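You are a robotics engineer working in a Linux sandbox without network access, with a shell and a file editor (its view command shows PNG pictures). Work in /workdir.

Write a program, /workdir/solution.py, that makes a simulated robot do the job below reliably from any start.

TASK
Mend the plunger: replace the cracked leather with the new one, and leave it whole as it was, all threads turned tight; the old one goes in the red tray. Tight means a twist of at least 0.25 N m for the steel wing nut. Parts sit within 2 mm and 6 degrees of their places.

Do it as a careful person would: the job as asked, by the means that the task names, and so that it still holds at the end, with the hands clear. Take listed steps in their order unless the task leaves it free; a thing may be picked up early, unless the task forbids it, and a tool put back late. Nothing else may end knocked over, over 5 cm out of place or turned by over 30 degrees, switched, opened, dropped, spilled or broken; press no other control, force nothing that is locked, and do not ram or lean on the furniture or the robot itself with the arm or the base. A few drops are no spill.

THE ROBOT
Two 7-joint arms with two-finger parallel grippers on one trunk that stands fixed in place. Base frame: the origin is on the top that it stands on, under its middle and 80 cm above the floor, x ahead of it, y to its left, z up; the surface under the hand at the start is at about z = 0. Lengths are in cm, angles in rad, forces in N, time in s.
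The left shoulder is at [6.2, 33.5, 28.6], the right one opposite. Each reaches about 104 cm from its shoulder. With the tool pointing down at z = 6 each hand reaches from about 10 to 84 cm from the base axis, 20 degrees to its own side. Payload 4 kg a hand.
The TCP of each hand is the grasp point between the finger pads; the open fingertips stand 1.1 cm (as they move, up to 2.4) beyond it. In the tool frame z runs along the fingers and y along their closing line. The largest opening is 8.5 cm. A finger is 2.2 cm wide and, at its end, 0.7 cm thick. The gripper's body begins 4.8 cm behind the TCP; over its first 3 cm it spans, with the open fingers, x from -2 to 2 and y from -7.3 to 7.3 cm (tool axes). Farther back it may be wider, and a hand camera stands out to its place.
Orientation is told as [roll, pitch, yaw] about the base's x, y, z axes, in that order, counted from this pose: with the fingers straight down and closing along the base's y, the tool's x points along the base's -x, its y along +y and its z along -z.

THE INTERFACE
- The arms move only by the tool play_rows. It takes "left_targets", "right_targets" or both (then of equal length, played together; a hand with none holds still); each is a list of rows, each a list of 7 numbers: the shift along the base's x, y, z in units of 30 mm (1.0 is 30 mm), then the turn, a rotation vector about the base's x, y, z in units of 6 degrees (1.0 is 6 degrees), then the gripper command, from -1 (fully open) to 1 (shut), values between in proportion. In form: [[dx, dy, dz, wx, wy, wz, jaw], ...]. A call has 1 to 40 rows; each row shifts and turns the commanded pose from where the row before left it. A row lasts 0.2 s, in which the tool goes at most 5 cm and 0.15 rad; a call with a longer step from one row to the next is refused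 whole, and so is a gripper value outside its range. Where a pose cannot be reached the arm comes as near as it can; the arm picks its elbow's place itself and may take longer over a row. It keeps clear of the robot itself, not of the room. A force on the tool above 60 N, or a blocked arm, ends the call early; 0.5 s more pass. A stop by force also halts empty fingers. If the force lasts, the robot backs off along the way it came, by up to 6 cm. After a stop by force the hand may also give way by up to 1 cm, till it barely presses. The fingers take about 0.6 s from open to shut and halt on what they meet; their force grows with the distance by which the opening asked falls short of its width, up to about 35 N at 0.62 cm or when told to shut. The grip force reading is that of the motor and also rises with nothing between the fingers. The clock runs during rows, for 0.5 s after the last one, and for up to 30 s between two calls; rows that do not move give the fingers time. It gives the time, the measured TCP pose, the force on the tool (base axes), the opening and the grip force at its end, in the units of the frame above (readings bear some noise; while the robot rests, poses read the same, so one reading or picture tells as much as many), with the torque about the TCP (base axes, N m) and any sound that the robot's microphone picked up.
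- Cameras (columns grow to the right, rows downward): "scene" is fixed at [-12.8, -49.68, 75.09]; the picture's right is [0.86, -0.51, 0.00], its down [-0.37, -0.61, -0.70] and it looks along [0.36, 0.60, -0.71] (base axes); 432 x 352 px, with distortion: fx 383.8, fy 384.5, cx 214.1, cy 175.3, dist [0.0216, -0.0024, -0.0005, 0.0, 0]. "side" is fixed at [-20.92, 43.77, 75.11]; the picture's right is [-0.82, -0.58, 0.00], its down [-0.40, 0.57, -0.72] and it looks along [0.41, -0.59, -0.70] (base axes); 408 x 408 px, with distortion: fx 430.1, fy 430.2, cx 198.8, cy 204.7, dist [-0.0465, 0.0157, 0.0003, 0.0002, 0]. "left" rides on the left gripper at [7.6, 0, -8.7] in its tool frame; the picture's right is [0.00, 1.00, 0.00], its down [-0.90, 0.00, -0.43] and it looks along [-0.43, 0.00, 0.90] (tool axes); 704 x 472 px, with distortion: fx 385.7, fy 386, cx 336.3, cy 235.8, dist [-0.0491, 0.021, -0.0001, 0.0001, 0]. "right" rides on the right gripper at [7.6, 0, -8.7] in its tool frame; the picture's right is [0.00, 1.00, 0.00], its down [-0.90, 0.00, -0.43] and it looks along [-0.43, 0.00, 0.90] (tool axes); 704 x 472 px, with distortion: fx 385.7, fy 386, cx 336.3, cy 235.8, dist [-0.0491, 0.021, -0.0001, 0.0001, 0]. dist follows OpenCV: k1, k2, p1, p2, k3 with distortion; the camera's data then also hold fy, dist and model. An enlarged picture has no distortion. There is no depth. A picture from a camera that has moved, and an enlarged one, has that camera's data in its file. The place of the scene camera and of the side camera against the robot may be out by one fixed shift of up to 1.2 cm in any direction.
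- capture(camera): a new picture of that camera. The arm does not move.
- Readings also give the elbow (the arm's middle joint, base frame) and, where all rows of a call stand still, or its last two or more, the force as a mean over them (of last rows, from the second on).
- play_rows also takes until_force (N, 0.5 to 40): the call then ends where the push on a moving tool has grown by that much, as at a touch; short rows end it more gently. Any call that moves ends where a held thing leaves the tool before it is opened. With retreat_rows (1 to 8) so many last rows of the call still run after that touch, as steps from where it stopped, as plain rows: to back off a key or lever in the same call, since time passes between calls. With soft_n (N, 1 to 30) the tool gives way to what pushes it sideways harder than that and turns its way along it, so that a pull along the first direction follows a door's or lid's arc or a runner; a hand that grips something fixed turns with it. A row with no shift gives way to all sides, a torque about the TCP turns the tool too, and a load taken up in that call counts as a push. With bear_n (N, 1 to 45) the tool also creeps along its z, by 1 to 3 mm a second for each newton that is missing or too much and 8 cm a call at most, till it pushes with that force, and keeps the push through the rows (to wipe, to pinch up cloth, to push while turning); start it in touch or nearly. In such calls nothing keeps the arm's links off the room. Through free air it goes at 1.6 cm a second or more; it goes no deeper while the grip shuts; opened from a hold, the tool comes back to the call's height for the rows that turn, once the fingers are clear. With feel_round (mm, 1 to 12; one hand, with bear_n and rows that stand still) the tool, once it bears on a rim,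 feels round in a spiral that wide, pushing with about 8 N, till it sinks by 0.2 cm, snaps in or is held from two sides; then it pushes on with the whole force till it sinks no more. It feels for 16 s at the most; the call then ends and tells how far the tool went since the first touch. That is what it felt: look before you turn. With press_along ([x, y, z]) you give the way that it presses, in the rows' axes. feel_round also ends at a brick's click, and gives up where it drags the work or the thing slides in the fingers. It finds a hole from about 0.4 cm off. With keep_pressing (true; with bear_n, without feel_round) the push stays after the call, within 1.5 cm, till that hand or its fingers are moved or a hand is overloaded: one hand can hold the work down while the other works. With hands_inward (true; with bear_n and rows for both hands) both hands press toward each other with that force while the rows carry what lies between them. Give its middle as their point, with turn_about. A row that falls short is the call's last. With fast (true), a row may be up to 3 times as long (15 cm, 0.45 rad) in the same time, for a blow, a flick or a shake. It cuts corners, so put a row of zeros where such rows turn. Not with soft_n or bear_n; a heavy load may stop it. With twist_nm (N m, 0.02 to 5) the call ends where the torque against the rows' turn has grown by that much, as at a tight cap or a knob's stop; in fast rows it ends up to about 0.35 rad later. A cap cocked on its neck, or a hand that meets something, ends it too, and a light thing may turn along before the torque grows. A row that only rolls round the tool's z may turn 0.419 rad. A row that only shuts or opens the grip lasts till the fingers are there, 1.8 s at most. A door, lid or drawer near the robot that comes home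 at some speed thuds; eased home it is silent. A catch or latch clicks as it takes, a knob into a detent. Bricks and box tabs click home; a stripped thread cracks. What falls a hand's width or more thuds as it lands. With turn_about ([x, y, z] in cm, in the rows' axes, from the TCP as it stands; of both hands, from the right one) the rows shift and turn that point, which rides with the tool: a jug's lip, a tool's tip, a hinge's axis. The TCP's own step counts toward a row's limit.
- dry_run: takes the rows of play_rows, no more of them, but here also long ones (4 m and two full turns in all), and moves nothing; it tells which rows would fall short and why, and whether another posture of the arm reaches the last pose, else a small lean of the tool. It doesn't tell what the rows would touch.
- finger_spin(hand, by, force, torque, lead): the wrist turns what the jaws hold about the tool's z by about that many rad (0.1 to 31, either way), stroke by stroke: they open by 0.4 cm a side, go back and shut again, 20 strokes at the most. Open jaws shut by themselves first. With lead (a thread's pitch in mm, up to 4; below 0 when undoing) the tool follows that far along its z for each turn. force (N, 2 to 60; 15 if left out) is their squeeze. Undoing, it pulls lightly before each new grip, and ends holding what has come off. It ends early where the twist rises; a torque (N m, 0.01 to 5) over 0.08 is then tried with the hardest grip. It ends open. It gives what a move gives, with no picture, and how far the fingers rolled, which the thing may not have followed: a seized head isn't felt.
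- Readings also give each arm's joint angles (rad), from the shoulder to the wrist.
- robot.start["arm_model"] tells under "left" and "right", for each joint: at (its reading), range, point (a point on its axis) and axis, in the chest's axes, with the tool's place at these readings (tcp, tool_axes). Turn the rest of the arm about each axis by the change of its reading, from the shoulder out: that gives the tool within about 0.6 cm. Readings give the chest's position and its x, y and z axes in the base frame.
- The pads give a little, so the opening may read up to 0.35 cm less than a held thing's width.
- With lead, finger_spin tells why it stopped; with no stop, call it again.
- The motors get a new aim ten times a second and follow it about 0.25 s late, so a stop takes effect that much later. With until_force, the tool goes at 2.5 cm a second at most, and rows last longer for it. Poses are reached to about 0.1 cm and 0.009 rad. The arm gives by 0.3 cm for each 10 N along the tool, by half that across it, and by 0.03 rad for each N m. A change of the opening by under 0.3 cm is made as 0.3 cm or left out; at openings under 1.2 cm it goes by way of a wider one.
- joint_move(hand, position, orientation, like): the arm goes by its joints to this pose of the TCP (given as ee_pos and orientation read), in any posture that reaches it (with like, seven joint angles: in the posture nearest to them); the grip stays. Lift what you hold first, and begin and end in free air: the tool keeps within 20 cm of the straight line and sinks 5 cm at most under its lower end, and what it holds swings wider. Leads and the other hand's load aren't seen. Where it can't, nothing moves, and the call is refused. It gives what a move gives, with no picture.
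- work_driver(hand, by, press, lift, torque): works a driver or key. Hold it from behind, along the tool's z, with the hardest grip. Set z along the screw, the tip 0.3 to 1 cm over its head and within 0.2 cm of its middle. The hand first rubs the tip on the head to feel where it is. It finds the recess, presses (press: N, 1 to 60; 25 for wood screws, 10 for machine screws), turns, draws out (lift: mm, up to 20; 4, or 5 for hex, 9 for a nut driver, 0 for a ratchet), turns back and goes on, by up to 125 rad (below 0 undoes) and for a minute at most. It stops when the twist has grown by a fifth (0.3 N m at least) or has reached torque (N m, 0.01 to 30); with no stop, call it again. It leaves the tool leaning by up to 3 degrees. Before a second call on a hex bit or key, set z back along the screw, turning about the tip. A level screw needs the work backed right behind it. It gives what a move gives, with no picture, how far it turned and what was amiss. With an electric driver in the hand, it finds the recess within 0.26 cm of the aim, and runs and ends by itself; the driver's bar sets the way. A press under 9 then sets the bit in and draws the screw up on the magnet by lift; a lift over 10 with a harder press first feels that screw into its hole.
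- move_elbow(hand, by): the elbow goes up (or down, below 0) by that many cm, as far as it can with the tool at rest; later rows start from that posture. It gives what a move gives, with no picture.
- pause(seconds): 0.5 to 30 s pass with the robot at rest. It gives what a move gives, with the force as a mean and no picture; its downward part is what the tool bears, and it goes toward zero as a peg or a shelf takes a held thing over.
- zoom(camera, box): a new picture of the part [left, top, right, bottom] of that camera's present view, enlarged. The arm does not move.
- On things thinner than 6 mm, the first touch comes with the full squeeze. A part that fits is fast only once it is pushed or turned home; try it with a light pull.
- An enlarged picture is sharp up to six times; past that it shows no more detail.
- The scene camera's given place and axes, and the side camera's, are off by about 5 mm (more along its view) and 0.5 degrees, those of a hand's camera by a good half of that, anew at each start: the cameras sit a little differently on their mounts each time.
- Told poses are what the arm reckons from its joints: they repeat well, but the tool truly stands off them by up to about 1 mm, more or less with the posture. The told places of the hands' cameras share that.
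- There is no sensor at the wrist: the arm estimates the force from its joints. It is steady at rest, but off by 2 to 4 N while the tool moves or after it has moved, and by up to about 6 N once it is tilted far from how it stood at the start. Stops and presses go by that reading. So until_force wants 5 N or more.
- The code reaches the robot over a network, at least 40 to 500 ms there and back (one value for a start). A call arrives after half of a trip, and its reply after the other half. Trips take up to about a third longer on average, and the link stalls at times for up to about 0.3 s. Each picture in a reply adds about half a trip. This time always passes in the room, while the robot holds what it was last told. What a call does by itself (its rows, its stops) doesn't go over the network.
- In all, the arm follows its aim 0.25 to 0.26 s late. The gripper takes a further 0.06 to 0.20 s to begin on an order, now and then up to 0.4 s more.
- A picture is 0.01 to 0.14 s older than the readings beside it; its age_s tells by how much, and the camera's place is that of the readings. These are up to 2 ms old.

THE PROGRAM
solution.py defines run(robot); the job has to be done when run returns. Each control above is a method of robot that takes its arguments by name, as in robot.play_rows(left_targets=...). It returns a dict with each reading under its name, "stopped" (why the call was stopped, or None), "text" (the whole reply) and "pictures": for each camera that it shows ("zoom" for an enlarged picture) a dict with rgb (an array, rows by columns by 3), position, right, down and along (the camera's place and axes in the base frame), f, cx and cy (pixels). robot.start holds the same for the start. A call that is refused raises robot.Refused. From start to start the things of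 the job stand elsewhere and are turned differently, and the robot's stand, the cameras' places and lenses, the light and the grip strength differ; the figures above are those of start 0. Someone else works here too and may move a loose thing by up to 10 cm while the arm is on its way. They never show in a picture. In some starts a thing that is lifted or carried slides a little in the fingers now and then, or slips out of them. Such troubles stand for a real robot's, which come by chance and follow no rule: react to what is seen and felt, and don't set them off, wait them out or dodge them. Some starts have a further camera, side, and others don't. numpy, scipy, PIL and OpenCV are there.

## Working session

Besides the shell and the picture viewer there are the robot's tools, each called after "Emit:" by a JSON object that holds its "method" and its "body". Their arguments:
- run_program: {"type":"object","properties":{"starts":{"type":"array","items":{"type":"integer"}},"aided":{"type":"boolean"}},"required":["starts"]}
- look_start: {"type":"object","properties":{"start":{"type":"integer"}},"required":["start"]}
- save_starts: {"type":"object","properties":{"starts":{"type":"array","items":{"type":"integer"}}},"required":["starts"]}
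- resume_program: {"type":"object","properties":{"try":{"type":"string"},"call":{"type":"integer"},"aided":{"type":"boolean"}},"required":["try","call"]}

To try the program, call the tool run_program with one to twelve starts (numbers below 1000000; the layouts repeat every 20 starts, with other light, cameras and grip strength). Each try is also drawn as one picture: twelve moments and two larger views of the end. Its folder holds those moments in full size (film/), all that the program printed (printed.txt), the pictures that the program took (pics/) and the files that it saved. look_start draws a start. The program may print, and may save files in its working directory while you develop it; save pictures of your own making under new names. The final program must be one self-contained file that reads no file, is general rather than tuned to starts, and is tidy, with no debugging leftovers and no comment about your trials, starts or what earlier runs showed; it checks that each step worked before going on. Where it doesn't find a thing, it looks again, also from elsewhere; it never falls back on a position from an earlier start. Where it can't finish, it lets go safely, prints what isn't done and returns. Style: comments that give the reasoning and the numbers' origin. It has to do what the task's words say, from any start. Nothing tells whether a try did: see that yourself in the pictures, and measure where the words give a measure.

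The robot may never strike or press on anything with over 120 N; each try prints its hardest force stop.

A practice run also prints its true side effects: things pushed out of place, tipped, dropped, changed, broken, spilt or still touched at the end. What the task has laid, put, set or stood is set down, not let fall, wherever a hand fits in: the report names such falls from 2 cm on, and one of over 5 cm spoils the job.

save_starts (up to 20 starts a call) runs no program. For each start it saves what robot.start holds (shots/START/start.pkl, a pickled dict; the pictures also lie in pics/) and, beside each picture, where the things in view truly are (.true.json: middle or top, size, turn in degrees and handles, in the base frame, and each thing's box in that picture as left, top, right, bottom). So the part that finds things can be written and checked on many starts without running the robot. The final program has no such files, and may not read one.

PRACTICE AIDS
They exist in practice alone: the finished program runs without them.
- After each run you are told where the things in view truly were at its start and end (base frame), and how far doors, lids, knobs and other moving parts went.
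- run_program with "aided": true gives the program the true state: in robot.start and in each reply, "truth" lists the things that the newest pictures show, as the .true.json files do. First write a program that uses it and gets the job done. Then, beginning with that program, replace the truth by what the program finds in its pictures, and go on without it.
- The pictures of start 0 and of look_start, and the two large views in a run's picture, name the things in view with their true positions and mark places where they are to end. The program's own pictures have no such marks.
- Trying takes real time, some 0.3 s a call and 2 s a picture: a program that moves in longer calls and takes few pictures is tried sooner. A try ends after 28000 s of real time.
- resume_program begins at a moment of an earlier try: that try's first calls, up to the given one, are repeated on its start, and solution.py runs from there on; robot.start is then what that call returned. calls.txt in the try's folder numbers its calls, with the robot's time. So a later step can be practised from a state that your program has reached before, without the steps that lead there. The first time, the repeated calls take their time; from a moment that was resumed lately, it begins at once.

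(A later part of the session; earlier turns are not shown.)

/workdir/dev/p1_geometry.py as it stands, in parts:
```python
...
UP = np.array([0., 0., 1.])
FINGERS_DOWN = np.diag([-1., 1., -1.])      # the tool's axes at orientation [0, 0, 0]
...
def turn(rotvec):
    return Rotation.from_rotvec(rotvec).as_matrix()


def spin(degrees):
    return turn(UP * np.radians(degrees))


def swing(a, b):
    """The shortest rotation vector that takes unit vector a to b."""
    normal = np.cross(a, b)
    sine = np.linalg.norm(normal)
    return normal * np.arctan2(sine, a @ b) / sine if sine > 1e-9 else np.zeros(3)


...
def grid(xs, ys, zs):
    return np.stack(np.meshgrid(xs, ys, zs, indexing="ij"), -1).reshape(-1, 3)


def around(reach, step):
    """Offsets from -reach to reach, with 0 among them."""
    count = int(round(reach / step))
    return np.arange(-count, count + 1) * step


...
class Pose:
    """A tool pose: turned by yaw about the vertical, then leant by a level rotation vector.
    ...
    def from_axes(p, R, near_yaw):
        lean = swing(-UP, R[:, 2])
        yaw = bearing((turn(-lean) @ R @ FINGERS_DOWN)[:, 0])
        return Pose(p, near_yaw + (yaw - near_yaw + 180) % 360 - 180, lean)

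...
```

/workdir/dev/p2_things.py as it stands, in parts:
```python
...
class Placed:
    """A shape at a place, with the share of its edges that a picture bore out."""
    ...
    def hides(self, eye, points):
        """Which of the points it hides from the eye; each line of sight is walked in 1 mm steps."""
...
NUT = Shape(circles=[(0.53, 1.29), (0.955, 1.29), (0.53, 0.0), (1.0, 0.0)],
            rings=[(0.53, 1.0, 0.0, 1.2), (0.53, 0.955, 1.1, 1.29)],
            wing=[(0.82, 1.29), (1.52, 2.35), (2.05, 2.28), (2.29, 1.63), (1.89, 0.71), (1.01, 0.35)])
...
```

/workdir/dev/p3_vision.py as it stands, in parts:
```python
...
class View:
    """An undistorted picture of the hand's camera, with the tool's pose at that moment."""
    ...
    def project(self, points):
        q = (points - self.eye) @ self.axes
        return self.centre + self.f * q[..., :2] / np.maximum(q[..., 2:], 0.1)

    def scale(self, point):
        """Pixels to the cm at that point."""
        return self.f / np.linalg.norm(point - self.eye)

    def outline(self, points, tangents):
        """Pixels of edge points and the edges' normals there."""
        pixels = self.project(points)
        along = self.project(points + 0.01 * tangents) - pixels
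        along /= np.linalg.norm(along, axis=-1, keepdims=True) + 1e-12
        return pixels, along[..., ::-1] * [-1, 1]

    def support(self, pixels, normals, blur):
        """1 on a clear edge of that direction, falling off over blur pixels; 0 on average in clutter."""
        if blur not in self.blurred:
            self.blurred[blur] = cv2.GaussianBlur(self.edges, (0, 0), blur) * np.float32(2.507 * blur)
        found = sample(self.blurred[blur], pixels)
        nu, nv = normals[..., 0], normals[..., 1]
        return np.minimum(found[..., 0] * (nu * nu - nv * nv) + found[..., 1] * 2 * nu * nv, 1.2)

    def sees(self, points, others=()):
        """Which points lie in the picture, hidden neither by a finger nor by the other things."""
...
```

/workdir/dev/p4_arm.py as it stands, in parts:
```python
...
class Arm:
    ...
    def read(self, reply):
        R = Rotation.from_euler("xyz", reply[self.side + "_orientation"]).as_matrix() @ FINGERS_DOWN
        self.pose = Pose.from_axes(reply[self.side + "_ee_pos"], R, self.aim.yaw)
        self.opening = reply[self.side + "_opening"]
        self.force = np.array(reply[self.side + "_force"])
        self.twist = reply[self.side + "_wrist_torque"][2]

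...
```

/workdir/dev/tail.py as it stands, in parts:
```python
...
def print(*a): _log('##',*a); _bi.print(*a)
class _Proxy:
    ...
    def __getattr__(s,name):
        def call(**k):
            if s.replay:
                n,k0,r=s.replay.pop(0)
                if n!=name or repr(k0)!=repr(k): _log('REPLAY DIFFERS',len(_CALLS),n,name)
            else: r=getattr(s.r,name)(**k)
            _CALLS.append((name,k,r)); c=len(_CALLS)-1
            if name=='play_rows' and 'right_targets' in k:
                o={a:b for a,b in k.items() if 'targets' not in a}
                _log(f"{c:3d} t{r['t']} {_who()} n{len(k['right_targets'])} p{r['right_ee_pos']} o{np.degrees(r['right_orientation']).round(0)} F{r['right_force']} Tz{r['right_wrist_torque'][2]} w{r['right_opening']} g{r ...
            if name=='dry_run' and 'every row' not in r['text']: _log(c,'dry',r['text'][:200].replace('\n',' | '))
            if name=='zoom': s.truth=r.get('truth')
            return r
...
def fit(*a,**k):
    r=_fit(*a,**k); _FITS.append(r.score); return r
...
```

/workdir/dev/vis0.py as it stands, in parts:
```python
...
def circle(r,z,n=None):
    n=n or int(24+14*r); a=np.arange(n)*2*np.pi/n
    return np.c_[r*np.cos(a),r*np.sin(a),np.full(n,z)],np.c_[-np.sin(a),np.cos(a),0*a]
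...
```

```bash
cd /workdir && cut -c1-230 runs/014_start0/steps.txt | head -120
```

```text
  2 t11.1 prepare n28 p[21.99, -4.96, 31.97] o[ -0.  -0. 180.] F[0.4, -0.4, 0.4] Tz0.02 w0.0 g27.6   
  5 t13.4 overlooks<find_plunger n5 p[22.02, -4.97, 31.98] o[  -0.    0. -180.] F[0.1, -0.5, 0.4] Tz0.03 w0.0 g28.0   
  8 t17.3 go<find_plunger n10 p[13.72, -1.72, 21.98] o[   0.   -0. -180.] F[0.6, 0.9, -0.8] Tz0.09 w7.0 g0.0   
 11 t19.8 go<find_plunger n7 p[13.75, -1.72, 15.51] o[  0.   0. 150.] F[0.5, 2.2, -0.8] Tz-0.07 w7.0 g0.1   
 14 t22.3 go<find_plunger n7 p[13.78, -1.76, 15.53] o[   0.    0. -150.] F[1.2, 0.6, -1.0] Tz0.04 w7.0 g0.2   
 17 t25.6 go<find_plunger n9 p[13.82, -1.72, 15.46] o[  0.   0. -30.] F[1.3, 1.2, -0.5] Tz-0.02 w7.0 g0.1   
 20 t28.1 go<find_plunger n7 p[13.79, -1.72, 15.49] o[ -0.  -0. -90.] F[0.5, 0.2, -0.9] Tz0.07 w7.0 g0.0   
   plunger [13.99 -2.    0.  ] [0.08 0.03 0.4 ] [-0.09 -0.07  0.02] (-210, -30)
 23 t34.1 go<prepare n20 p[22.03, -4.96, 32.02] o[  -0.   -0. -180.] F[1.0, 1.3, -0.6] Tz0.03 w0.0 g28.5   
   tray mid[12.4  13.03  1.65] tilt 0.0 yaw 90 score 0.61
26    inspect new leather mid[ 11.5  -14.34   0.85] tilt 0.1 yaw 0 score 0.81 best 0.81 TRUE [11.6, -14.3, 0.9] yaw 33.0 tilt 0
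28    inspect_rod wing nut mid[13.98 -2.01 10.74] tilt 0.8 yaw 90 score 0.80 best 0.80 TRUE [14.0, -2.0, 10.8] yaw -90.0 tilt 0
 30 t42.1 go<reach_for_nut n20 p[13.96, -1.96, 16.21] o[ -0.   0. -90.] F[0.7, 0.5, 0.1] Tz0.19 w5.64 g0.1   
31    inspect_rod wing nut mid[14.   -2.   10.77] tilt 0.7 yaw -90 score 0.73 best 0.73 TRUE [14.0, -2.0, 10.8] yaw -90.0 tilt 0
 32 t44.8 reach_for_nut<unscrew n8 p[13.99, -1.99, 12.31] o[ -0.   0. -90.] F[0.7, 0.6, 0.1] Tz0.03 w5.64 g0.0 {'until_force': 8}  
 33 t47.6 unscrew n8 p[13.96, -2.01, 12.36] o[  0.  -0. -30.] F[-0.4, 1.0, -10.6] Tz0.17 w2.01 g34.7   
 34 t55.1 unscrew n26 p[14.01, -2.05, 12.45] o[  0.   0. -30.] F[-4.3, 1.3, -10.1] Tz0.03 w2.01 g34.1   
 35 t62.6 unscrew n26 p[14.01, -2.03, 12.53] o[  0.   0. -29.] F[-3.7, 0.5, -10.6] Tz-0.05 w2.01 g34.5   
 36 t70.3 unscrew n26 p[14.02, -2.03, 12.58] o[  0.   0. -30.] F[-4.1, 1.1, -10.1] Tz0.05 w2.01 g35.0   
 37 t77.7 unscrew n26 p[14.04, -2.06, 12.67] o[  0.   0. -30.] F[-2.4, 1.4, -9.2] Tz-0.07 w2.01 g34.5   
 38 t85.2 unscrew n26 p[14.03, -2.04, 12.74] o[  0.   0. -30.] F[-4.0, 1.7, -10.9] Tz0.1 w2.01 g34.4   
 39 t92.9 unscrew n26 p[14.03, -2.03, 12.83] o[  0.   0. -30.] F[-2.3, 0.7, -10.7] Tz0.03 w2.01 g35.1   
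 40 t100.4 unscrew n26 p[14.03, -2.04, 12.83] o[  0.   0. -30.] F[2.0, -0.1, -13.9] Tz-0.11 w2.01 g34.5   
 41 t107.9 unscrew n26 p[14.0, -2.02, 12.96] o[  0.   0. -30.] F[-3.8, 0.8, -11.2] Tz0.09 w2.01 g35.0   
 42 t115.8 unscrew n26 p[14.02, -2.03, 13.01] o[  0.   0. -30.] F[2.3, -1.4, -11.2] Tz-0.08 w2.01 g34.2   
 43 t123.5 unscrew n26 p[14.01, -2.03, 13.09] o[  0.   0. -30.] F[-3.2, 1.7, -15.0] Tz0.07 w2.01 g34.4   
 44 t131.2 unscrew n26 p[14.03, -2.04, 13.12] o[  0.   0. -30.] F[1.5, -1.2, -14.1] Tz0.13 w2.01 g35.0   
 45 t138.7 unscrew n26 p[14.04, -1.96, 13.62] o[ -0.   0. -30.] F[-2.3, -3.1, -3.6] Tz0.12 w2.01 g34.9   
 46 t139.7 lift<unscrew n2 p[14.02, -1.98, 15.11] o[ -0.   0. -30.] F[1.2, 0.3, -3.0] Tz-0.04 w2.01 g34.6   
47    in hand wing nut mid[14.01 -2.   13.51] tilt 0.8 yaw -29 score 0.79 tool [-0.   -0.02  1.6 ] skew 0.8 TRUE [14.0, -2.0, 13.5] yaw -29.0 tilt 0
 50 t142.4 hover_over<park n6 p[22.3, 2.23, 14.09] o[  0.   1. -15.] F[1.8, 0.4, 0.0] Tz-0.13 w0.0 g23.5  stopped in row 6 (right hand): the held thing left the tool; the comma ['heard: thud']
## Trouble: the wing nut slipped out of the fingers
 51 t143.4 recover n2 p[22.28, 2.23, 17.02] o[  0.   1. -15.] F[-0.4, 2.5, -1.6] Tz-0.02 w0.0 g23.5   
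53    inspect_rod wing nut None best 0.14 TRUE [19.2, 12.5, 1.2] yaw 7.0 tilt 78
54    inspect wing nut None best 0.27 TRUE [19.2, 12.5, 1.2] yaw 7.0 tilt 78
55    inspect wing nut None best 0.26 TRUE [19.2, 12.5, 1.2] yaw 7.0 tilt 78
56    inspect wing nut mid[18.25 13.35  1.24] tilt 73.8 yaw 115 score 0.45 best 0.45 TRUE [19.2, 12.5, 1.2] yaw 7.0 tilt 78
 59 t152.7 take n15 p[13.93, -2.01, 15.7] o[   0.    0. -105.] F[0.9, 1.0, -1.9] Tz0.01 w4.56 g0.0   
60    inspect spreader mid[14.  -2.   8.1] tilt 0.2 yaw 0 score 0.92 best 0.92 TRUE [14.0, -2.0, 8.1] yaw -90.0 tilt 0
 61 t153.8 take n1 p[13.95, -2.03, 14.96] o[   0.    0. -105.] F[0.4, 1.3, -0.8] Tz-0.2 w4.56 g0.1   
 62 t156.5 take n10 p[13.97, -1.96, 10.47] o[   0.    0. -105.] F[1.7, 0.4, 0.4] Tz0.15 w4.56 g0.1 {'until_force': 8}  
63    inspect spreader mid[14.   -2.01  8.09] tilt 0.4 yaw 0 score 0.87 best 0.88 TRUE [14.0, -2.0, 8.1] yaw -90.0 tilt 0
 64 t157.6 centre<take n1 p[14.01, -2.09, 10.48] o[   0.    0. -105.] F[1.2, 1.0, -0.2] Tz0.15 w4.56 g0.1   
 65 t158.5 centre<take n1 p[13.99, -1.92, 10.52] o[   0.    0. -105.] F[1.0, 0.7, -0.7] Tz0.13 w4.56 g0.1   
 66 t159.3 centre<take n1 p[14.01, -2.1, 10.48] o[   0.    0. -105.] F[1.3, 1.5, -0.7] Tz0.06 w4.56 g0.0   
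 67 t161.1 take n1 p[14.02, -2.08, 10.49] o[   0.    0. -105.] F[1.3, 1.6, -0.4] Tz0.09 w2.52 g34.9   
 68 t162.9 lift<take n6 p[14.0, -2.08, 16.32] o[   0.    0. -105.] F[0.2, 1.0, -4.1] Tz0.12 w2.52 g34.8   
69    in hand spreader mid[14.03 -2.04 13.91] tilt 0.2 yaw 0 score 0.91 tool [0.05 0.02 2.41] skew 0.2 TRUE [14.0, -2.0, 13.9] yaw -90.0 tilt 0
 72 t165.7 hover_over<park n6 p[22.46, 1.76, 14.87] o[   0.    0. -105.] F[0.3, 0.8, -2.6] Tz0.14 w2.52 g34.4   
 74 t167.3 set_down<park n3 p[22.43, 1.71, 8.35] o[   0.    0. -105.] F[1.9, -0.2, -1.5] Tz0.09 w2.52 g35.0   
75    in hand spreader mid[22.44  1.73  5.93] tilt 0.3 yaw 0 score 0.87 tool [0.01 0.   2.42] skew 0.4 TRUE [22.5, 1.8, 6.0] yaw -90.0 tilt 0
 76 t168.6 set_down<park n1 p[22.45, 1.71, 8.39] o[   0.    0. -105.] F[2.1, -0.4, -1.8] Tz0.1 w2.52 g34.7   
 77 t172.1 set_down<park n13 p[22.5, 1.66, 3.9] o[   0.    0. -105.] F[-0.2, 1.4, -1.6] Tz-0.06 w2.52 g35.0 {'until_force': 6} stopped in row 13 (right hand): the force on the tool changed by as mu 
 78 t174.3 release<set_down n6 p[22.45, 1.67, 11.42] o[   0.    0. -105.] F[0.6, 1.5, -2.6] Tz-0.22 w4.49 g0.0   
79    inspect spreader mid[22.57  1.75  1.48] tilt 0.3 yaw 0 score 0.88 best 0.88 TRUE [22.6, 1.7, 1.5] yaw -90.0 tilt 0
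 82 t177.6 take n8 p[13.95, -2.06, 15.73] o[   0.    0. -105.] F[1.9, 1.3, -2.0] Tz0.12 w7.07 g0.0   
83    inspect cracked leather mid[14.04 -2.04  7.05] tilt 0.1 yaw 0 score 0.73 best 0.73 TRUE [14.0, -2.0, 7.1] yaw -90.0 tilt 0
 84 t178.8 take n1 p[14.02, -2.05, 13.12] o[   0.    0. -105.] F[0.9, 1.0, -1.3] Tz0.08 w7.07 g0.1   
 85 t181.3 take n9 p[14.03, -2.03, 8.59] o[   0.    0. -105.] F[0.4, 0.4, -0.4] Tz0.0 w7.07 g0.0 {'until_force': 8}  
86    inspect cracked leather mid[14.02 -2.05  7.05] tilt 0.2 yaw 0 score 0.69 best 0.69 TRUE [14.0, -2.0, 7.1] yaw -90.0 tilt 0
 87 t183.2 take n1 p[14.05, -1.97, 8.67] o[   0.    0. -105.] F[0.4, 0.5, 2.2] Tz-0.02 w5.2 g18.8   
 88 t185.3 lift<take n7 p[14.03, -2.09, 14.85] o[   0.    0. -105.] F[1.0, 1.0, -1.5] Tz-0.09 w5.17 g17.9   
89    in hand cracked leather mid[14.   -2.09 13.2 ] tilt 0.6 yaw -0 score 0.71 tool [-0.02 -0.03  1.65] skew 0.4 TRUE [14.0, -2.1, 13.2] yaw -91.0 tilt 0
 92 t189.0 hover_over<discard n11 p[12.4, 13.02, 13.88] o[  -0.   -0. -165.] F[0.7, 1.3, -0.6] Tz-0.1 w5.17 g18.0   
   tray mid[12.32 13.11  1.65] tilt 0.0 yaw 90 score 0.68
 94 t191.0 set_down<discard n3 p[12.34, 13.08, 7.34] o[  -0.   -0. -165.] F[0.9, 0.9, -1.0] Tz0.07 w5.17 g18.3   
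95    in hand cracked leather mid[12.29 13.08  5.75] tilt 0.1 yaw -60 score 0.72 tool [-0.05 -0.01  1.59] skew 0.1 TRUE [12.3, 13.1, 5.7] yaw -153.0 tilt 0
 96 t192.4 set_down<discard n1 p[12.36, 13.07, 7.29] o[  -0.   -0. -165.] F[0.4, 0.6, -0.7] Tz0.11 w5.17 g17.3   
 97 t195.8 set_down<discard n12 p[12.3, 13.14, 2.89] o[  -0.   -0. -165.] F[1.4, 0.9, -0.8] Tz-0.3 w5.17 g17.9 {'until_force': 6} stopped in row 12 (right hand): the force on the tool changed by as mu 
 98 t198.0 release<set_down n7 p[12.35, 13.11, 10.99] o[  -0.   -0. -165.] F[1.5, 1.2, -1.9] Tz0.08 w6.6 g0.1   
99    inspect cracked leather mid[12.3  13.14  1.28] tilt 0.1 yaw -60 score 0.78 best 0.78 TRUE [12.3, 13.1, 1.3] yaw -153.0 tilt 0
102 t202.3 take n14 p[11.75, -14.23, 10.37] o[   0.  -15. -150.] F[-0.5, 0.5, 0.0] Tz0.09 w7.0 g0.1   
103    inspect new leather mid[ 11.55 -14.3    0.85] tilt 0.1 yaw 0 score 0.79 best 0.79 TRUE [11.6, -14.3, 0.9] yaw 33.0 tilt 0
104 t203.7 take n2 p[11.8, -14.13, 6.86] o[   0.  -15. -150.] F[-0.6, 1.0, -0.6] Tz0.06 w7.0 g0.1   
105 t206.1 take n9 p[11.79, -14.15, 2.36] o[   0.  -15. -150.] F[-0.3, 1.5, 0.1] Tz0.06 w7.0 g0.0 {'until_force': 8}  
106    inspect new leather mid[ 11.53 -14.28   0.86] tilt 0.1 yaw 0 score 0.69 best 0.69 TRUE [11.6, -14.3, 0.9] yaw 33.0 tilt 0
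107 t207.3 centre<take n1 p[11.81, -14.14, 2.39] o[   0.  -15. -150.] F[-0.2, 1.3, 0.0] Tz0.05 w7.0 g0.1   
108 t209.0 take n1 p[11.81, -14.14, 2.45] o[   0.  -15. -150.] F[0.0, 1.1, 4.2] Tz0.0 w5.29 g18.5   
109 t210.4 lift<take n4 p[11.83, -14.18, 6.42] o[   0.  -15. -150.] F[-0.2, 2.1, -0.7] Tz0.16 w5.24 g18.7   
110    in hand new leather mid[ 11.56 -14.29   4.85] tilt 0.3 yaw 0 score 0.77 tool [ 0.13 -0.04  1.59] skew 15.3 TRUE [11.5, -14.3, 4.8] yaw 33.0 tilt 0
113 t213.7 aim_at_rod<mount n9 p[10.37, -4.16, 15.59] o[   0.  -15. -150.] F[-0.1, -0.4, -0.7] Tz-0.03 w5.24 g18.1   
   rod end [13.99 -2.01 11.2 ] [-0.  -0.  11.2] yaw -150 score 0.55
115    in hand new leather mid[10.09 -4.33 14.05] tilt 0.2 yaw 0 score 0.72 tool [0.09 0.   1.57] skew 15.3 TRUE [10.1, -4.3, 14.0] yaw 33.0 tilt 0
116 t216.0 thread_on<mount n4 p[14.25, -1.89, 14.03] o[   0.  -15. -150.] F[-0.1, 0.9, 0.0] Tz0.18 w5.24 g19.0   
117    in hand new leather mid[13.97 -2.03 12.51] tilt 0.2 yaw 0 score 0.74 tool [ 0.09 -0.02  1.55] skew 15.2 TRUE [14.0, -2.1, 12.5] yaw 33.0 tilt 0
118 t217.4 thread_on<mount n1 p[14.26, -1.85, 13.8] o[   0.  -15. -150.] F[0.3, 0.0, -0.6] Tz0.12 w5.24 g19.3   
119 t218.8 thread_on<mount n4 p[14.3, -1.91, 13.01] o[   0.  -15. -150.] F[0.4, 0.9, 0.5] Tz0.07 w5.24 g19.1 {'until_force': 6}  
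120    in hand new leather mid[14.04 -2.05 11.45] tilt 0.2 yaw 0 score 0.68 tool [ 0.13 -0.02  1.58] skew 15.2 TRUE [14.0, -2.1, 11.4] yaw 33.0 tilt 0
121 t223.4 mount n16 p[14.25, -1.85, 8.65] o[   0.  -15. -150.] F[0.8, -0.2, 0.4] Tz0.0 w5.24 g19.1 {'until_force': 6} stopped in row 16 (right hand): the force on the tool changed by as mu 
122    in hand new leather mid[13.97 -1.99  7.12] tilt 0.4 yaw 0 score 0.66 tool [ 0.1  -0.02  1.56] skew 15.6 TRUE [14.0, -2.0, 7.1] yaw 33.0 tilt 0
123 t226.0 release<mount n6 p[14.29, -1.92, 16.21] o[   0.  -15. -150.] F[1.0, 0.3, -1.2] Tz0.02 w7.0 g0.1   
124    inspect_rod new leather mid[13.99 -2.02  7.05] tilt 0.1 yaw 0 score 0.75 best 0.75 TRUE [14.0, -2.0, 7.1] yaw 33.0 tilt 0
127 t230.2 take n12 p[22.56, 1.77, 11.85] o[   0.   -0. -105.] F[0.1, 0.6, -0.6] Tz0.03 w4.49 g0.1   
128    inspect spreader mid[22.57  1.74  1.47] tilt 0.3 yaw 0 score 0.88 best 0.88 TRUE [22.6, 1.7, 1.5] yaw -90.0 tilt 0
129 t231.8 take n2 p[22.53, 1.74, 8.3] o[   0.   -0. -105.] F[0.0, 1.4, 0.6] Tz0.0 w4.49 g0.0   
130 t234.4 take n10 p[22.55, 1.77, 3.83] o[   0.   -0. -105.] F[-0.2, 1.0, 0.2] Tz0.03 w4.49 g0.1 {'until_force': 8}  
131    inspect spreader mid[22.53  1.72  1.49] tilt 0.3 yaw 0 score 0.86 best 0.87 TRUE [22.6, 1.7, 1.5] yaw -90.0 tilt 0
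132 t235.6 centre<take n1 p[22.5, 1.68, 3.87] o[   0.   -0. -105.] F[0.0, 1.1, 0.1] Tz-0.02 w4.49 g0.1   
133 t236.4 centre<take n1 p[22.57, 1.76, 3.88] o[   0.   -0. -105.] F[0.0, 0.8, -0.2] Tz-0.04 w4.49 g0.0   
134 t237.3 centre<take n1 p[22.52, 1.67, 3.86] o[   0.   -0. -105.] F[0.0, 0.9, -1.2] Tz0.03 w4.49 g0.0   
135 t238.5 take n1 p[22.53, 1.67, 3.87] o[   0.   -0. -105.] F[0.1, 0.6, -0.4] Tz0.03 w2.52 g34.8   
136 t240.0 lift<take n4 p[22.54, 1.65, 7.92] o[   0.   -0. -105.] F[0.8, 1.5, -3.9] Tz-0.01 w2.52 g34.9   
137    in hand spreader mid[22.5   1.68  5.52] tilt 0.4 yaw 0 score 0.88 tool [ 0.03 -0.04  2.4 ] skew 0.3 TRUE [22.6, 1.7, 5.5] yaw -90.0 tilt 0
140 t243.7 aim_at_rod<mount n11 p[12.9, -6.43, 17.06] o[  -0.    0. -105.] F[0.1, 2.0, -4.5] Tz0.16 w2.52 g34.9   
   rod end [13.99 -1.99 11.2 ] [-0.    0.01 11.2 ] yaw -105 score 0.72
142    in hand spreader mid[12.86 -6.35 14.67] tilt 0.2 yaw 0 score 0.90 tool [ 0.06 -0.05  2.39] skew 0.2 TRUE [12.9, -6.3, 14.7] yaw -90.0 tilt 0
143 t245.9 thread_on<mount n4 p[14.03, -2.06, 15.54] o[  -0.    0. -105.] F[0.4, 0.7, -3.2] Tz-0.06 w2.52 g35.1   
144    in hand spreader mid[14.03 -2.01 12.78] tilt 0.2 yaw 0 score 0.89 tool [0.04 0.01 2.76] skew 0.4 TRUE [14.0, -2.0, 12.8] yaw -90.0 tilt 0
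145 t247.3 thread_on<mount n1 p[13.97, -2.05, 15.73] o[  -0.    0. -105.] F[1.0, 1.1, -3.7] Tz0.0 w2.52 g35.2   
146 t248.8 thread_on<mount n4 p[13.98, -2.09, 14.91] o[  -0.    0. -105.] F[0.3, 1.4, -2.9] Tz-0.01 w2.52 g34.4 {'until_force': 6}  
147    in hand spreader mid[13.95 -2.02 12.13] tilt 0.1 yaw 0 score 0.90 tool [ 0.06 -0.03  2.78] skew 0.4 TRUE [14.0, -2.0, 12.2] yaw -90.0 tilt 0
148 t253.1 mount n15 p[14.02, -2.02, 10.88] o[  -0.    0. -105.] F[0.1, 0.2, -2.2] Tz0.12 w2.52 g34.2 {'until_force': 6} stopped in row 15 (right hand): the force on the tool changed by as mu 
149    in hand spreader mid[14.   -1.95  8.14] tilt 0.3 yaw 0 score 0.92 tool [ 0.05 -0.02  2.74] skew 0.6 TRUE [14.0, -1.9, 8.1] yaw -90.0 tilt 0
150 t255.9 release<mount n6 p[13.91, -2.08, 18.37] o[  -0.    0. -105.] F[-0.8, 0.7, -1.3] Tz0.11 w4.49 g0.1   
151    inspect_rod spreader mid[14.03 -1.93  8.09] tilt 0.2 yaw 0 score 0.83 best 0.83 TRUE [14.0, -1.9, 8.1] yaw -90.0 tilt 0
154 t260.6 take<fasten n15 p[18.94, 13.72, 10.66] o[   0.  -20. -154.] F[0.0, 0.8, 1.6] Tz-0.05 w6.15 g0.1   
155    inspect wing nut None best 0.24 TRUE [19.2, 12.5, 1.2] yaw 7.0 tilt 78
## Trouble: the wing nut is no longer where it was
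156 t262.6 recover<fasten n5 p[18.95, 13.69, 17.01] o[   0.  -20. -154.] F[1.0, 1.2, -0.7] Tz-0.03 w6.15 g0.0   
158    inspect wing nut None best 0.28 TRUE [19.2, 12.5, 1.2] yaw 7.0 tilt 78
```

View /workdir/runs/014_start0/film.png

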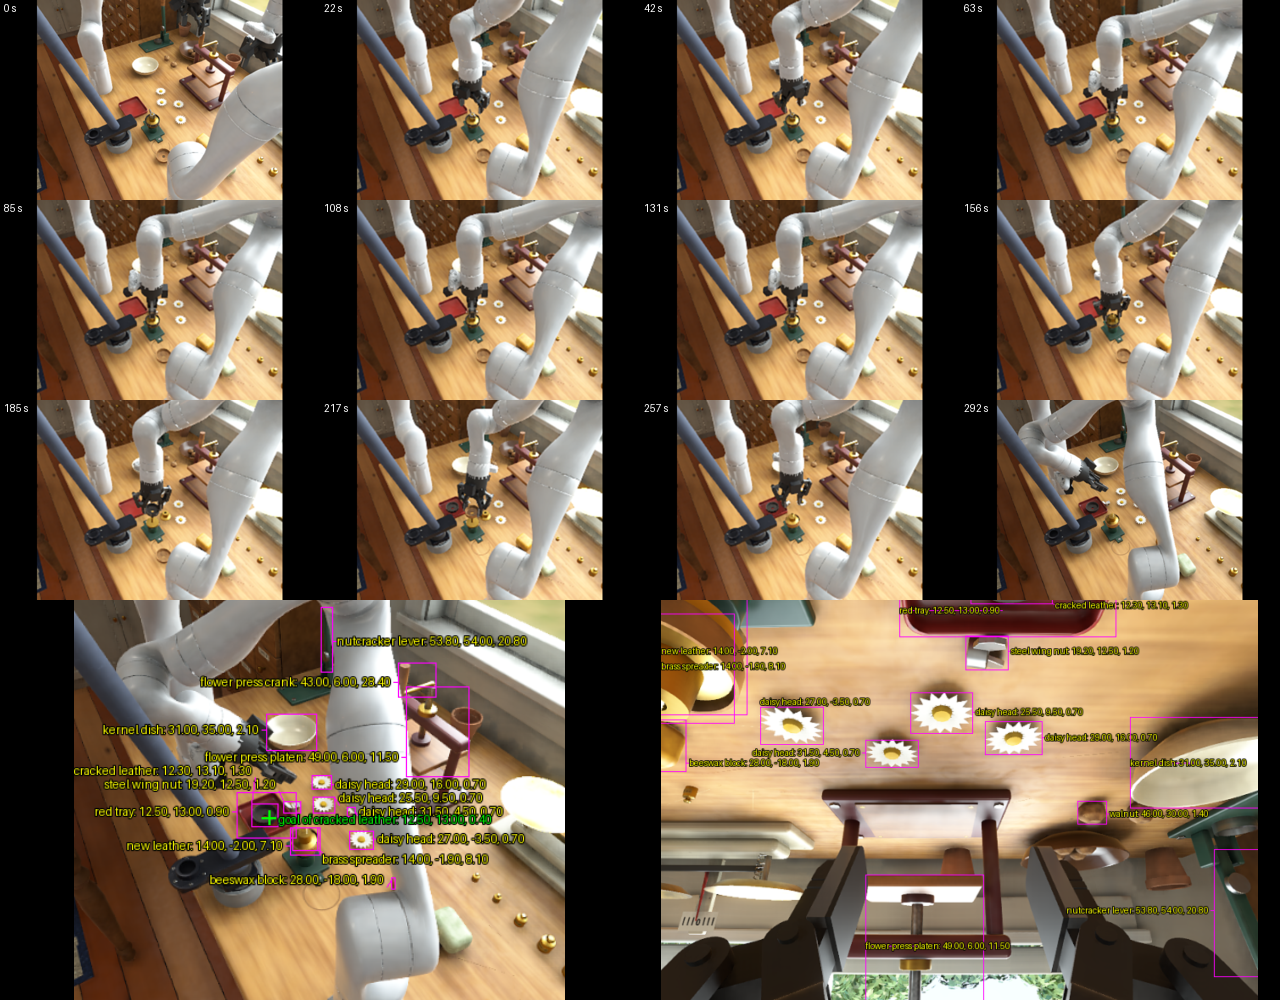

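```bash
cd /workdir && cut -c1-260 runs/014_start0/steps.txt | tail -n +121; cat dev/t1.py dev/mont.py; ls runs/014_start0/pics | head -80
```

```text
159    inspect wing nut mid[16.53  9.88  1.3 ] tilt 64.4 yaw -91 score 0.64 best 0.64 TRUE [19.2, 12.5, 1.2] yaw 7.0 tilt 78
162 t275.4 take<fasten n33 p[15.28, 9.82, 10.5] o[  0. -40.  -0.] F[0.9, 0.8, -3.5] Tz0.08 w6.15 g0.0   
163    inspect wing nut None best 0.12 TRUE [19.2, 12.5, 1.2] yaw 7.0 tilt 78
## Trouble: the wing nut is no longer where it was
164 t277.4 recover<fasten n5 p[15.31, 9.86, 16.93] o[  0. -40.  -0.] F[1.2, 1.5, -3.4] Tz0.05 w6.15 g0.1   
166    inspect wing nut None best 0.25 TRUE [19.2, 12.5, 1.2] yaw 7.0 tilt 78
167    inspect wing nut None best 0.30 TRUE [19.2, 12.5, 1.2] yaw 7.0 tilt 78
168    inspect wing nut mid[17.36 -4.74  1.6 ] tilt 45.3 yaw -68 score 0.67 best 0.67 TRUE [19.2, 12.5, 1.2] yaw 7.0 tilt 78
## Trouble: the hand finds no clear way there
169 t285.1 recover<fasten n1 p[15.27, 9.9, 16.92] o[  0. -40.  -0.] F[1.1, 1.5, -3.5] Tz0.05 w6.15 g0.0   
## Trouble: the hand finds no clear way there
170 t286.0 recover<fasten n1 p[15.27, 9.9, 16.92] o[  0. -40.  -0.] F[1.0, 1.6, -3.3] Tz0.03 w6.15 g0.0   
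## Trouble: the hand finds no clear way there
171 t286.9 recover<fasten n1 p[15.27, 9.9, 16.92] o[  0. -40.  -0.] F[1.0, 1.3, -3.6] Tz0.08 w6.15 g0.1   
## Trouble: the hand finds no clear way there
172 t287.8 recover<fasten n1 p[15.27, 9.9, 16.92] o[  0. -40.  -0.] F[1.1, 1.2, -3.4] Tz0.08 w6.15 g0.1   
## Trouble: the hand finds no clear way there
173 t288.6 recover<fasten n1 p[15.27, 9.9, 16.92] o[  0. -40.  -0.] F[0.9, 1.3, -3.4] Tz0.07 w6.15 g0.0   
## Trouble: the hand finds no clear way there
174 t289.5 recover<fasten n1 p[15.27, 9.9, 16.92] o[  0. -40.  -0.] F[1.2, 1.5, -3.5] Tz0.05 w6.15 g0.1   
## Trouble: the hand finds no clear way there
175 t290.4 recover<fasten n1 p[15.27, 9.9, 16.92] o[  0. -40.  -0.] F[0.9, 1.3, -3.4] Tz0.07 w6.15 g0.0   
## Trouble: the hand finds no clear way there
176 t291.3 recover<fasten n1 p[15.27, 9.9, 16.92] o[  0. -40.  -0.] F[1.1, 1.5, -3.3] Tz0.05 w6.15 g0.0   
177 t292.2 recover<let_go n1 p[15.27, 9.9, 16.92] o[  0. -40.  -0.] F[1.1, 1.5, -3.3] Tz0.03 w6.15 g0.1   
## Stopped: the wing nut could not be brought to its place. Not done: put on the wing nut and tighten it; check the tray and withdraw.
import sys,pickle,time
exec(''.join(open(f'/workdir/dev/{n}.py').read() for n in('p1_geometry','p2_things','p3_vision')))
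def load(run): return pickle.load(open(f'/workdir/runs/{run}/log.pkl','rb'))
def V(e,m=np.zeros(6)): return View(e['pic'],Pose.from_axes(e['p'],Rotation.from_euler('xyz',e['o']).as_matrix()@FINGERS_DOWN,-120),e['w'],m)
def draw(v,things,others=()):
    im=v.rgb[:470,:,::-1].copy()
    for t in things:
        for u in v.project(t.points[v.sees(t.points,(t,*others))]): cv2.circle(im,(int(u[0]*16),int(u[1]*16)),20,(255,0,255),-1,cv2.LINE_AA,4)
    return im
def sheet(ims,out,cols=3,w=None):
    ims=list(ims)
    if w: ims=[cv2.resize(i,(w,w*470//704),interpolation=cv2.INTER_AREA) for i in ims]
    while len(ims)%cols: ims.append(ims[0]*0)
    cv2.imwrite(out,np.vstack([np.hstack(ims[i:i+cols]) for i in range(0,len(ims),cols)]))
def truth(e,n):
    for t in e['truth']:
        if n in t['name']: return t
if __name__=='__main__':
  np.set_printoptions(precision=2,suppress=True,linewidth=150); ims=[]
  for run,idx in (('009_start1',[3,4,5,6]),('012_start8',[2,3,4,5,6]),('012_start3',[2,3,4,5,6])):
    L=load(run); P=np.array(truth(L[0],'nut')['centre'])*[1,1,0]; t0=time.time()
    ax,m,s=calibrate([V(L[i]) for i in idx],P+[.5,-.4,0]); print(run,ax-P,m[:3],np.degrees(m[3:]),round(s,2),round(time.time()-t0,1))
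    for i,e in enumerate(L):
        tag=e['tag']; w=tag.split()
        if w[0] not in('held','parked','above','around','hover','rod'): continue
        key,shape,half=(('nut',NUT,1.2) if 'nut' in tag else ('spreader',SPREADER,1.5) if 'spreader' in tag else ('cracked',LEATHER,.85) if 'old' in tag else ('new',LEATHER,.85))
        v=V(e,m); t0=time.time(); oth=[]
        if w[0]=='hover' or tag=='rod bare':
            g=search(v,ROD_END,ax+UP*ROD_TOP+grid(around(.3,.03),around(.3,.03),[0]),[np.eye(3)],.03)[0]; f=fit(v,g,[.05,.05,0],0); c=P+UP*ROD_TOP
        else:
            T=truth(e,key); c=np.array(T['centre'])-UP*half
            turns=[spin(a) for a in range(0,180,6)] if shape is NUT else [np.eye(3)]
            if w[0]=='rod': oth=[Placed(ROD,ax)]
            if w[0]=='rod' and shape is SPREADER: oth.append(Placed(LEATHER,ax+UP*6.2))
            g=search(v,shape,c+[.3,.2,0]+grid(around(.8,.1),around(.8,.1),[0]),turns,.1,oth)[0]
            f=fit(v,g,[.2,.2,.2],3,5*(shape is NUT),oth,squash=.06*(w[0]=='held' and shape is LEATHER))
        print(f'  {i:2d} {tag:24s}',f.p-c,'tilt %.1f'%f.tilt,'score %.2f %.2f'%(g.score,f.score),'yaw %.0f/%.0f'%(bearing(f.R[:,0])%180,T['yaw']%180) if shape is NUT and w[0]!='hover' else '','%.1fs'%(time.time()-t0))
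        if run.endswith('8') and w[0] in('held','hover'): ims.append(draw(v,[f],oth))
  sheet(ims,'/workdir/pics/m1.png',4,480)
import sys
from PIL import Image, ImageDraw
def mont(files,out,cols=2,w=None):
    ims=[Image.open(f).convert('RGB') for f in files]
    if w: ims=[i.resize((w,int(i.height*w/i.width)),Image.LANCZOS) for i in ims]
    W=max(i.width for i in ims);H=max(i.height for i in ims)
    M=Image.new('RGB',(W*cols,H*((len(ims)+cols-1)//cols)))
    d=ImageDraw.Draw(M)
    for k,i in enumerate(ims):
        M.paste(i,((k%cols)*W,(k//cols)*H)); d.text(((k%cols)*W+3,(k//cols)*H+3),'/'.join(files[k].replace('runs/','').replace('/pics','').split('/')[-2:]),fill=(0,255,255))
    M.save(out)
if __name__=='__main__':
    mont(sys.argv[4:],sys.argv[1],int(sys.argv[2]),int(sys.argv[3]) or None)
000_left.json
000_left.png
000_right.json
000_right.png
000_scene.json
000_scene.png
000_side.json
000_side.png
004_zoom.json
004_zoom.png
007_zoom.json
007_zoom.png
011_zoom.json
011_zoom.png
014_zoom.json
014_zoom.png
018_zoom.json
018_zoom.png
021_zoom.json
021_zoom.png
025_zoom.json
025_zoom.png
029_zoom.json
029_zoom.png
030_zoom.json
030_zoom.png
031_zoom.json
031_zoom.png
032_zoom.json
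032_zoom.png
033_zoom.json
033_zoom.png
037_zoom.json
037_zoom.png
066_zoom.json
066_zoom.png
071_zoom.json
071_zoom.png
072_zoom.json
072_zoom.png
073_zoom.json
073_zoom.png
075_zoom.json
075_zoom.png
076_zoom.json
076_zoom.png
080_zoom.json
080_zoom.png
084_zoom.json
084_zoom.png
090_zoom.json
090_zoom.png
095_zoom.json
095_zoom.png
097_zoom.json
097_zoom.png
101_zoom.json
101_zoom.png
106_zoom.json
106_zoom.png
109_zoom.json
109_zoom.png
113_zoom.json
113_zoom.png
117_zoom.json
117_zoom.png
119_zoom.json
119_zoom.png
124_zoom.json
124_zoom.png
128_zoom.json
128_zoom.png
132_zoom.json
132_zoom.png
136_zoom.json
136_zoom.png
140_zoom.json
140_zoom.png
141_zoom.json
141_zoom.png
```

```bash
cd /workdir && cat > dev/off.py <<'E'
"""offline helpers on calls.pkl"""
import sys,pickle,time
exec(''.join(open(f'/workdir/dev/{n}.py').read() for n in('p1_geometry','p2_things','p3_vision','p4_arm','p5_job')))
np.set_printoptions(precision=2,suppress=True,linewidth=170)
def load(run):
    c=pickle.load(open(f'/workdir/runs/{run}/calls.pkl','rb'))
    for _,_,r in c:
        for pic in (r.get('pictures') or {}).values(): pic['rgb']=cv2.imdecode(pic['rgb'],1)
    return c
def mount_of(run):
    import re
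    for l in open(f'/workdir/runs/{run}/steps.txt'):
        if l.startswith('   plunger'):
            a=[np.array(x.split(),float) for x in re.findall(r'\[([^\]]*)\]',l)]
            return a[0],np.r_[a[1],np.radians(a[2])]
    return None,np.zeros(6)
def V(c,i,m=np.zeros(6)):
    j=i
    while 'right_ee_pos' not in c[j][2]: j-=1
    r=c[j][2]; pics=c[i][2]['pictures']
    return View(pics.get('zoom') or pics['right'],Pose.from_axes(r['right_ee_pos'],Rotation.from_euler('xyz',r['right_orientation']).as_matrix()@FINGERS_DOWN,-120),r['right_opening'],m)
def draw(v,things=(),others=(),label=None):
    im=cv2.copyMakeBorder(v.rgb[:,:,::-1].copy(),0,60,0,60,0)[:470,:700].copy()
    for t in things:
        for u in v.project(t.points[v.sees(t.points,(t,*others))]): cv2.circle(im,(int(u[0]*16),int(u[1]*16)),20,(255,0,255),-1,cv2.LINE_AA,4)
    if label: cv2.putText(im,str(label),(4,20),0,.7,(255,255,0),2)
    return im
def sheet(ims,out,cols=3,w=None):
    ims=list(ims)
    if w: ims=[cv2.resize(i,(w,w*470//700),interpolation=cv2.INTER_AREA) for i in ims]
    while len(ims)%cols: ims.append(ims[0]*0)
    cv2.imwrite(out,np.vstack([np.hstack(ims[i:i+cols]) for i in range(0,len(ims),cols)]))
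def truth(c,i,n):
    for t in c[i][2].get('truth') or []:
        if n in t['name']: return t
if __name__=='__main__':
    c=load(sys.argv[1]); sheet([draw(V(c,int(i)),label=i) for i in sys.argv[4:]],'/workdir/pics/m1.png',int(sys.argv[2]),int(sys.argv[3]))
E
python dev/off.py 014_start0 3 600 52 54 55 56 155 157 159 165 168; python - <<'E'
exec(open('/workdir/dev/off.py').read().split("if __name__")[0])
c=load('014_start0'); print(truth(c,155,'nut'))
E
```

```text
{'name': 'steel wing nut', 'centre': [19.2, 12.5, 1.2], 'size': [4.6, 2.0, 2.4], 'yaw': 7.0, 'tilt': 78, 'foot_top_z': [-1.0, 3.4]}
```

View /workdir/pics/m1.png

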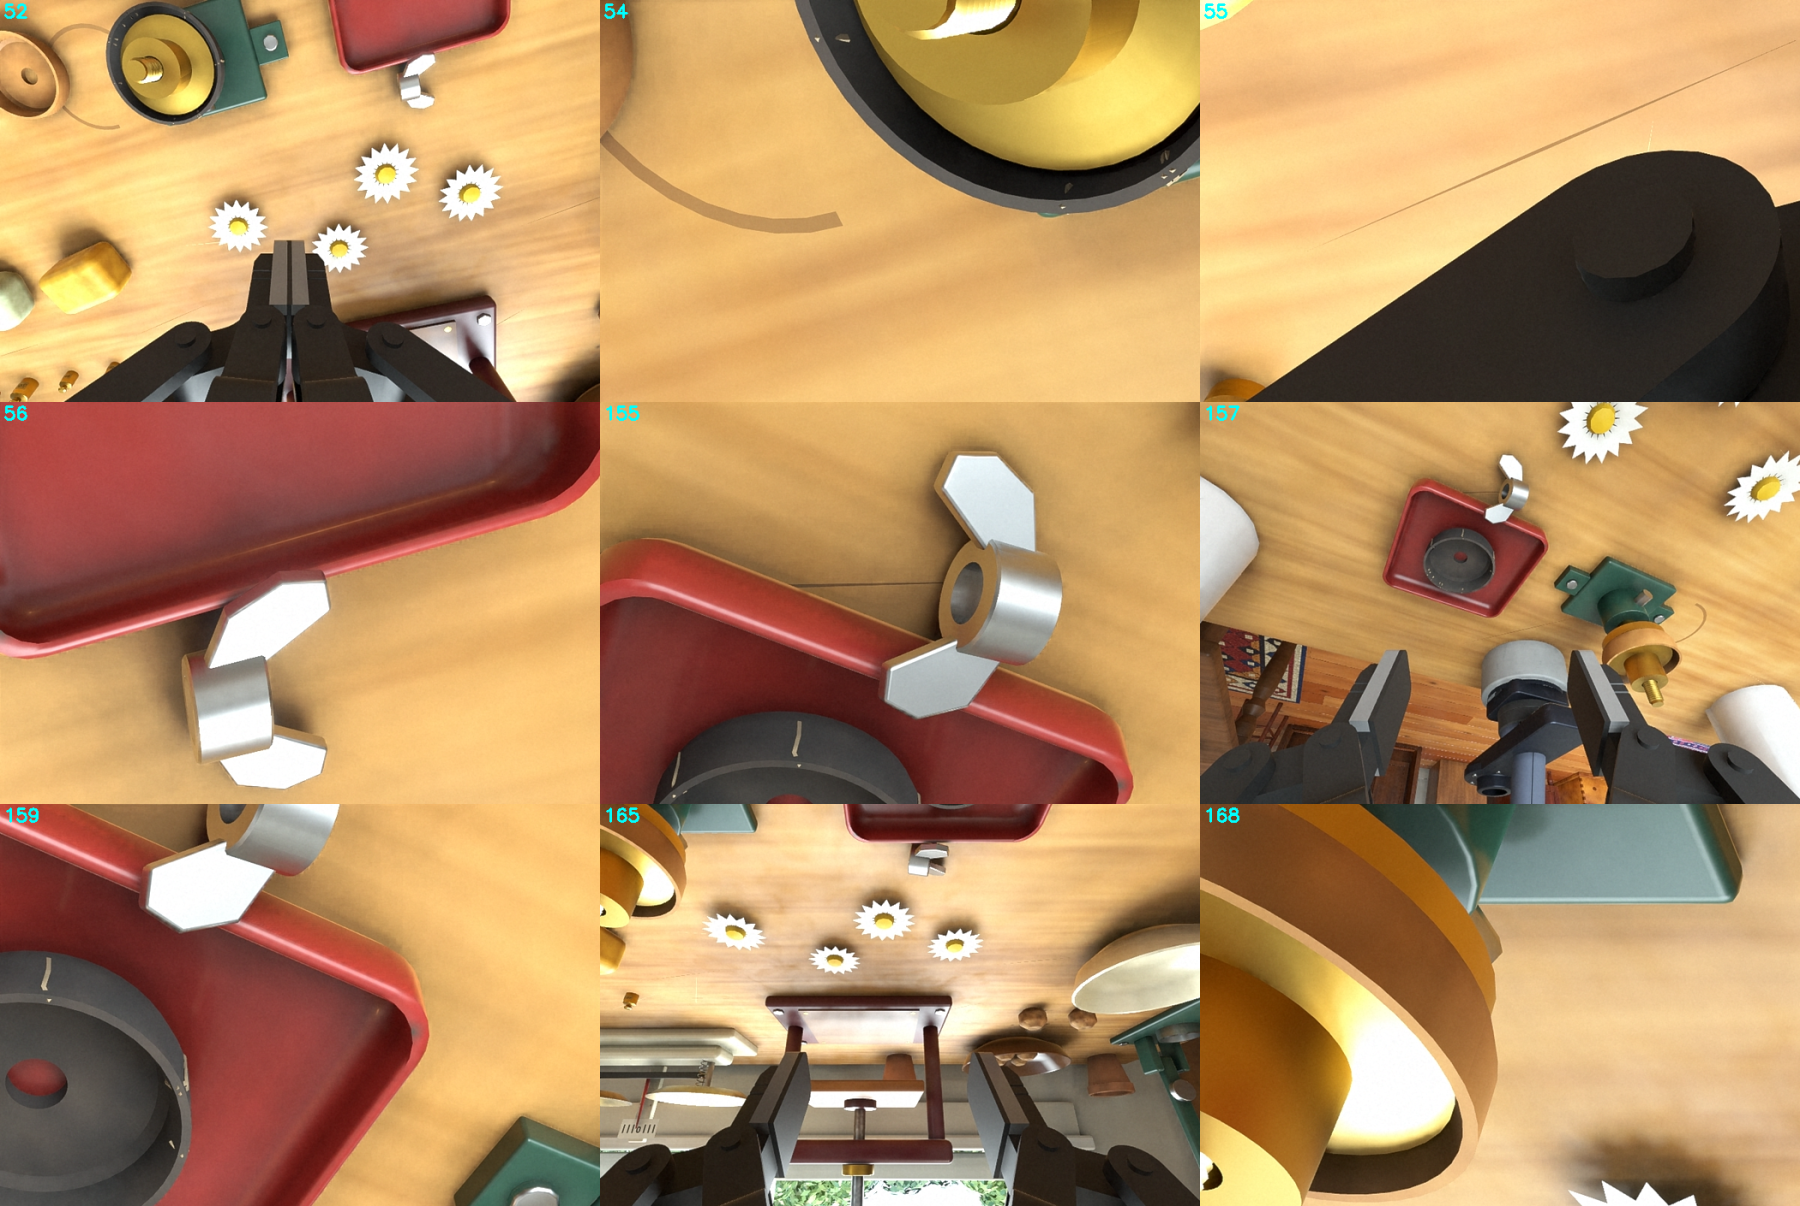

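```bash
cd /workdir && cat > dev/t4.py <<'E'
exec(open('/workdir/dev/off.py').read().split("if __name__")[0])
c=load('014_start0'); ax,m=mount_of('014_start0')
def all_turns(shape,n=200):
    k=np.arange(n)+.5; z=1-2*k/n; a=k*2.39996
    axes=np.c_[np.sqrt(1-z*z)*np.cos(a),np.sqrt(1-z*z)*np.sin(a),z]
    return [turn(swing(UP,x))@spin(r) for x in axes for r in (range(0,180,15) if shape.wing is not None else [0])]
def tumbled(view,shape,centre,reach,step=.2,top=12):
    places=centre+grid(around(reach,step),around(reach,step),[0]); offs=view.project(places)-view.project(centre)
    blur=round(max(1,.13*view.scale(centre)),1); res=[]; th=0
    for R in all_turns(shape):
        t0=time.time()
        mo=Placed(shape,centre-R@shape.middle,R); sub=slice(None,None,1+len(mo.points)//130)
        P,T=mo.points[sub],mo.tangents[sub]; s=~mo.hides(view.eye,P); th+=time.time()-t0
        px,n=view.outline(P[s],T[s])
        sc=view.support(px+offs[:,None],n,blur).mean(1); i=sc.argmax(); res.append((sc[i],places[i],R))
    res.sort(key=lambda r:-r[0]); t0=time.time()
    f=[]
    for s,p,R in res[:top]:
        g=Placed(shape,p-R@shape.middle,R)
        for _ in range(2): g=fit(view,g,(.4,.4,.6),10,10*(shape.wing is not None))
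        f.append(g)
    print('hides %.1f fits %.1f'%(th,time.time()-t0),np.array([r[0] for r in res[:top]]),np.array([g.score for g in f]))
    return max(f,key=lambda g:g.score)
ims=[]
for i,ce in ((56,[18.6,13.1,1.2]),(155,[18.6,13.1,1.2]),(52,[18.6,13.1,1.2]),(157,[18.6,13.1,1.2]),(165,[18.6,13.1,1.2]),(157,[25.5,9.5,1.2])):
    v=V(c,i,m); t0=time.time(); g=tumbled(v,NUT,np.array(ce),1.4); print(i,g.middle,g.tilt,g.score,g.R[:,0],'bottom %.2f'%g.bottom,'%.1fs'%(time.time()-t0)); ims.append(draw(v,[g]))
sheet(ims,'/workdir/pics/m1.png',3,600)
E
python dev/t4.py
```

```text
hides 0.8 fits 0.3 [0.73 0.73 0.73 0.73 0.72 0.72 0.71 0.7  0.7  0.69 0.69 0.69] [0.28 0.34 0.3  0.29 0.39 0.34 0.43 0.46 0.41 0.45 0.43 0.36]
56 [18.27 13.36  1.16] 73.89913994273098 0.45689571941331336 [-0.46  0.87  0.17] bottom -0.12 2.0s
hides 0.8 fits 0.3 [0.82 0.81 0.77 0.75 0.75 0.75 0.74 0.72 0.72 0.71 0.71 0.7 ] [0.84 0.84 0.45 0.45 0.49 0.41 0.45 0.56 0.45 0.51 0.29 0.44]
155 [19.09 12.43  1.1 ] 78.17923118796402 0.8438131812722087 [ 0.86  0.11 -0.49] bottom -0.12 2.0s
hides 0.8 fits 0.2 [0.53 0.52 0.5  0.49 0.49 0.48 0.48 0.48 0.47 0.47 0.47 0.47] [0.4  0.44 0.39 0.34 0.4  0.32 0.32 0.37 0.44 0.33 0.4  0.35]
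52 [18.57 12.01  1.23] 83.5636852857497 0.440829957910672 [ 0.02  0.49 -0.87] bottom -0.77 1.8s
hides 0.7 fits 0.3 [0.59 0.56 0.55 0.54 0.54 0.54 0.53 0.53 0.53 0.53 0.53 0.52] [0.44 0.62 0.61 0.39 0.62 0.4  0.38 0.41 0.39 0.42 0.38 0.42]
157 [19.09 12.41  0.99] 78.4110317188161 0.6249863691931472 [ 0.87  0.1  -0.48] bottom -0.23 1.9s
hides 0.8 fits 0.3 [0.51 0.51 0.5  0.49 0.49 0.48 0.48 0.46 0.46 0.46 0.45 0.45] [0.35 0.35 0.35 0.39 0.38 0.36 0.36 0.36 0.33 0.36 0.28 0.36]
165 [19.36 12.27  1.33] 51.59415674863166 0.3901131855777021 [ 0.55  0.51 -0.66] bottom -0.24 1.9s
hides 0.8 fits 0.2 [0.37 0.35 0.34 0.34 0.33 0.33 0.33 0.33 0.33 0.32 0.32 0.32] [0.43 0.37 0.27 0.31 0.29 0.32 0.24 0.28 0.31 0.28 0.29 0.41]
157 [25.78 10.51  1.16] 69.47360627368985 0.43081105904115896 [0.78 0.15 0.6 ] bottom -0.27 2.0s
```

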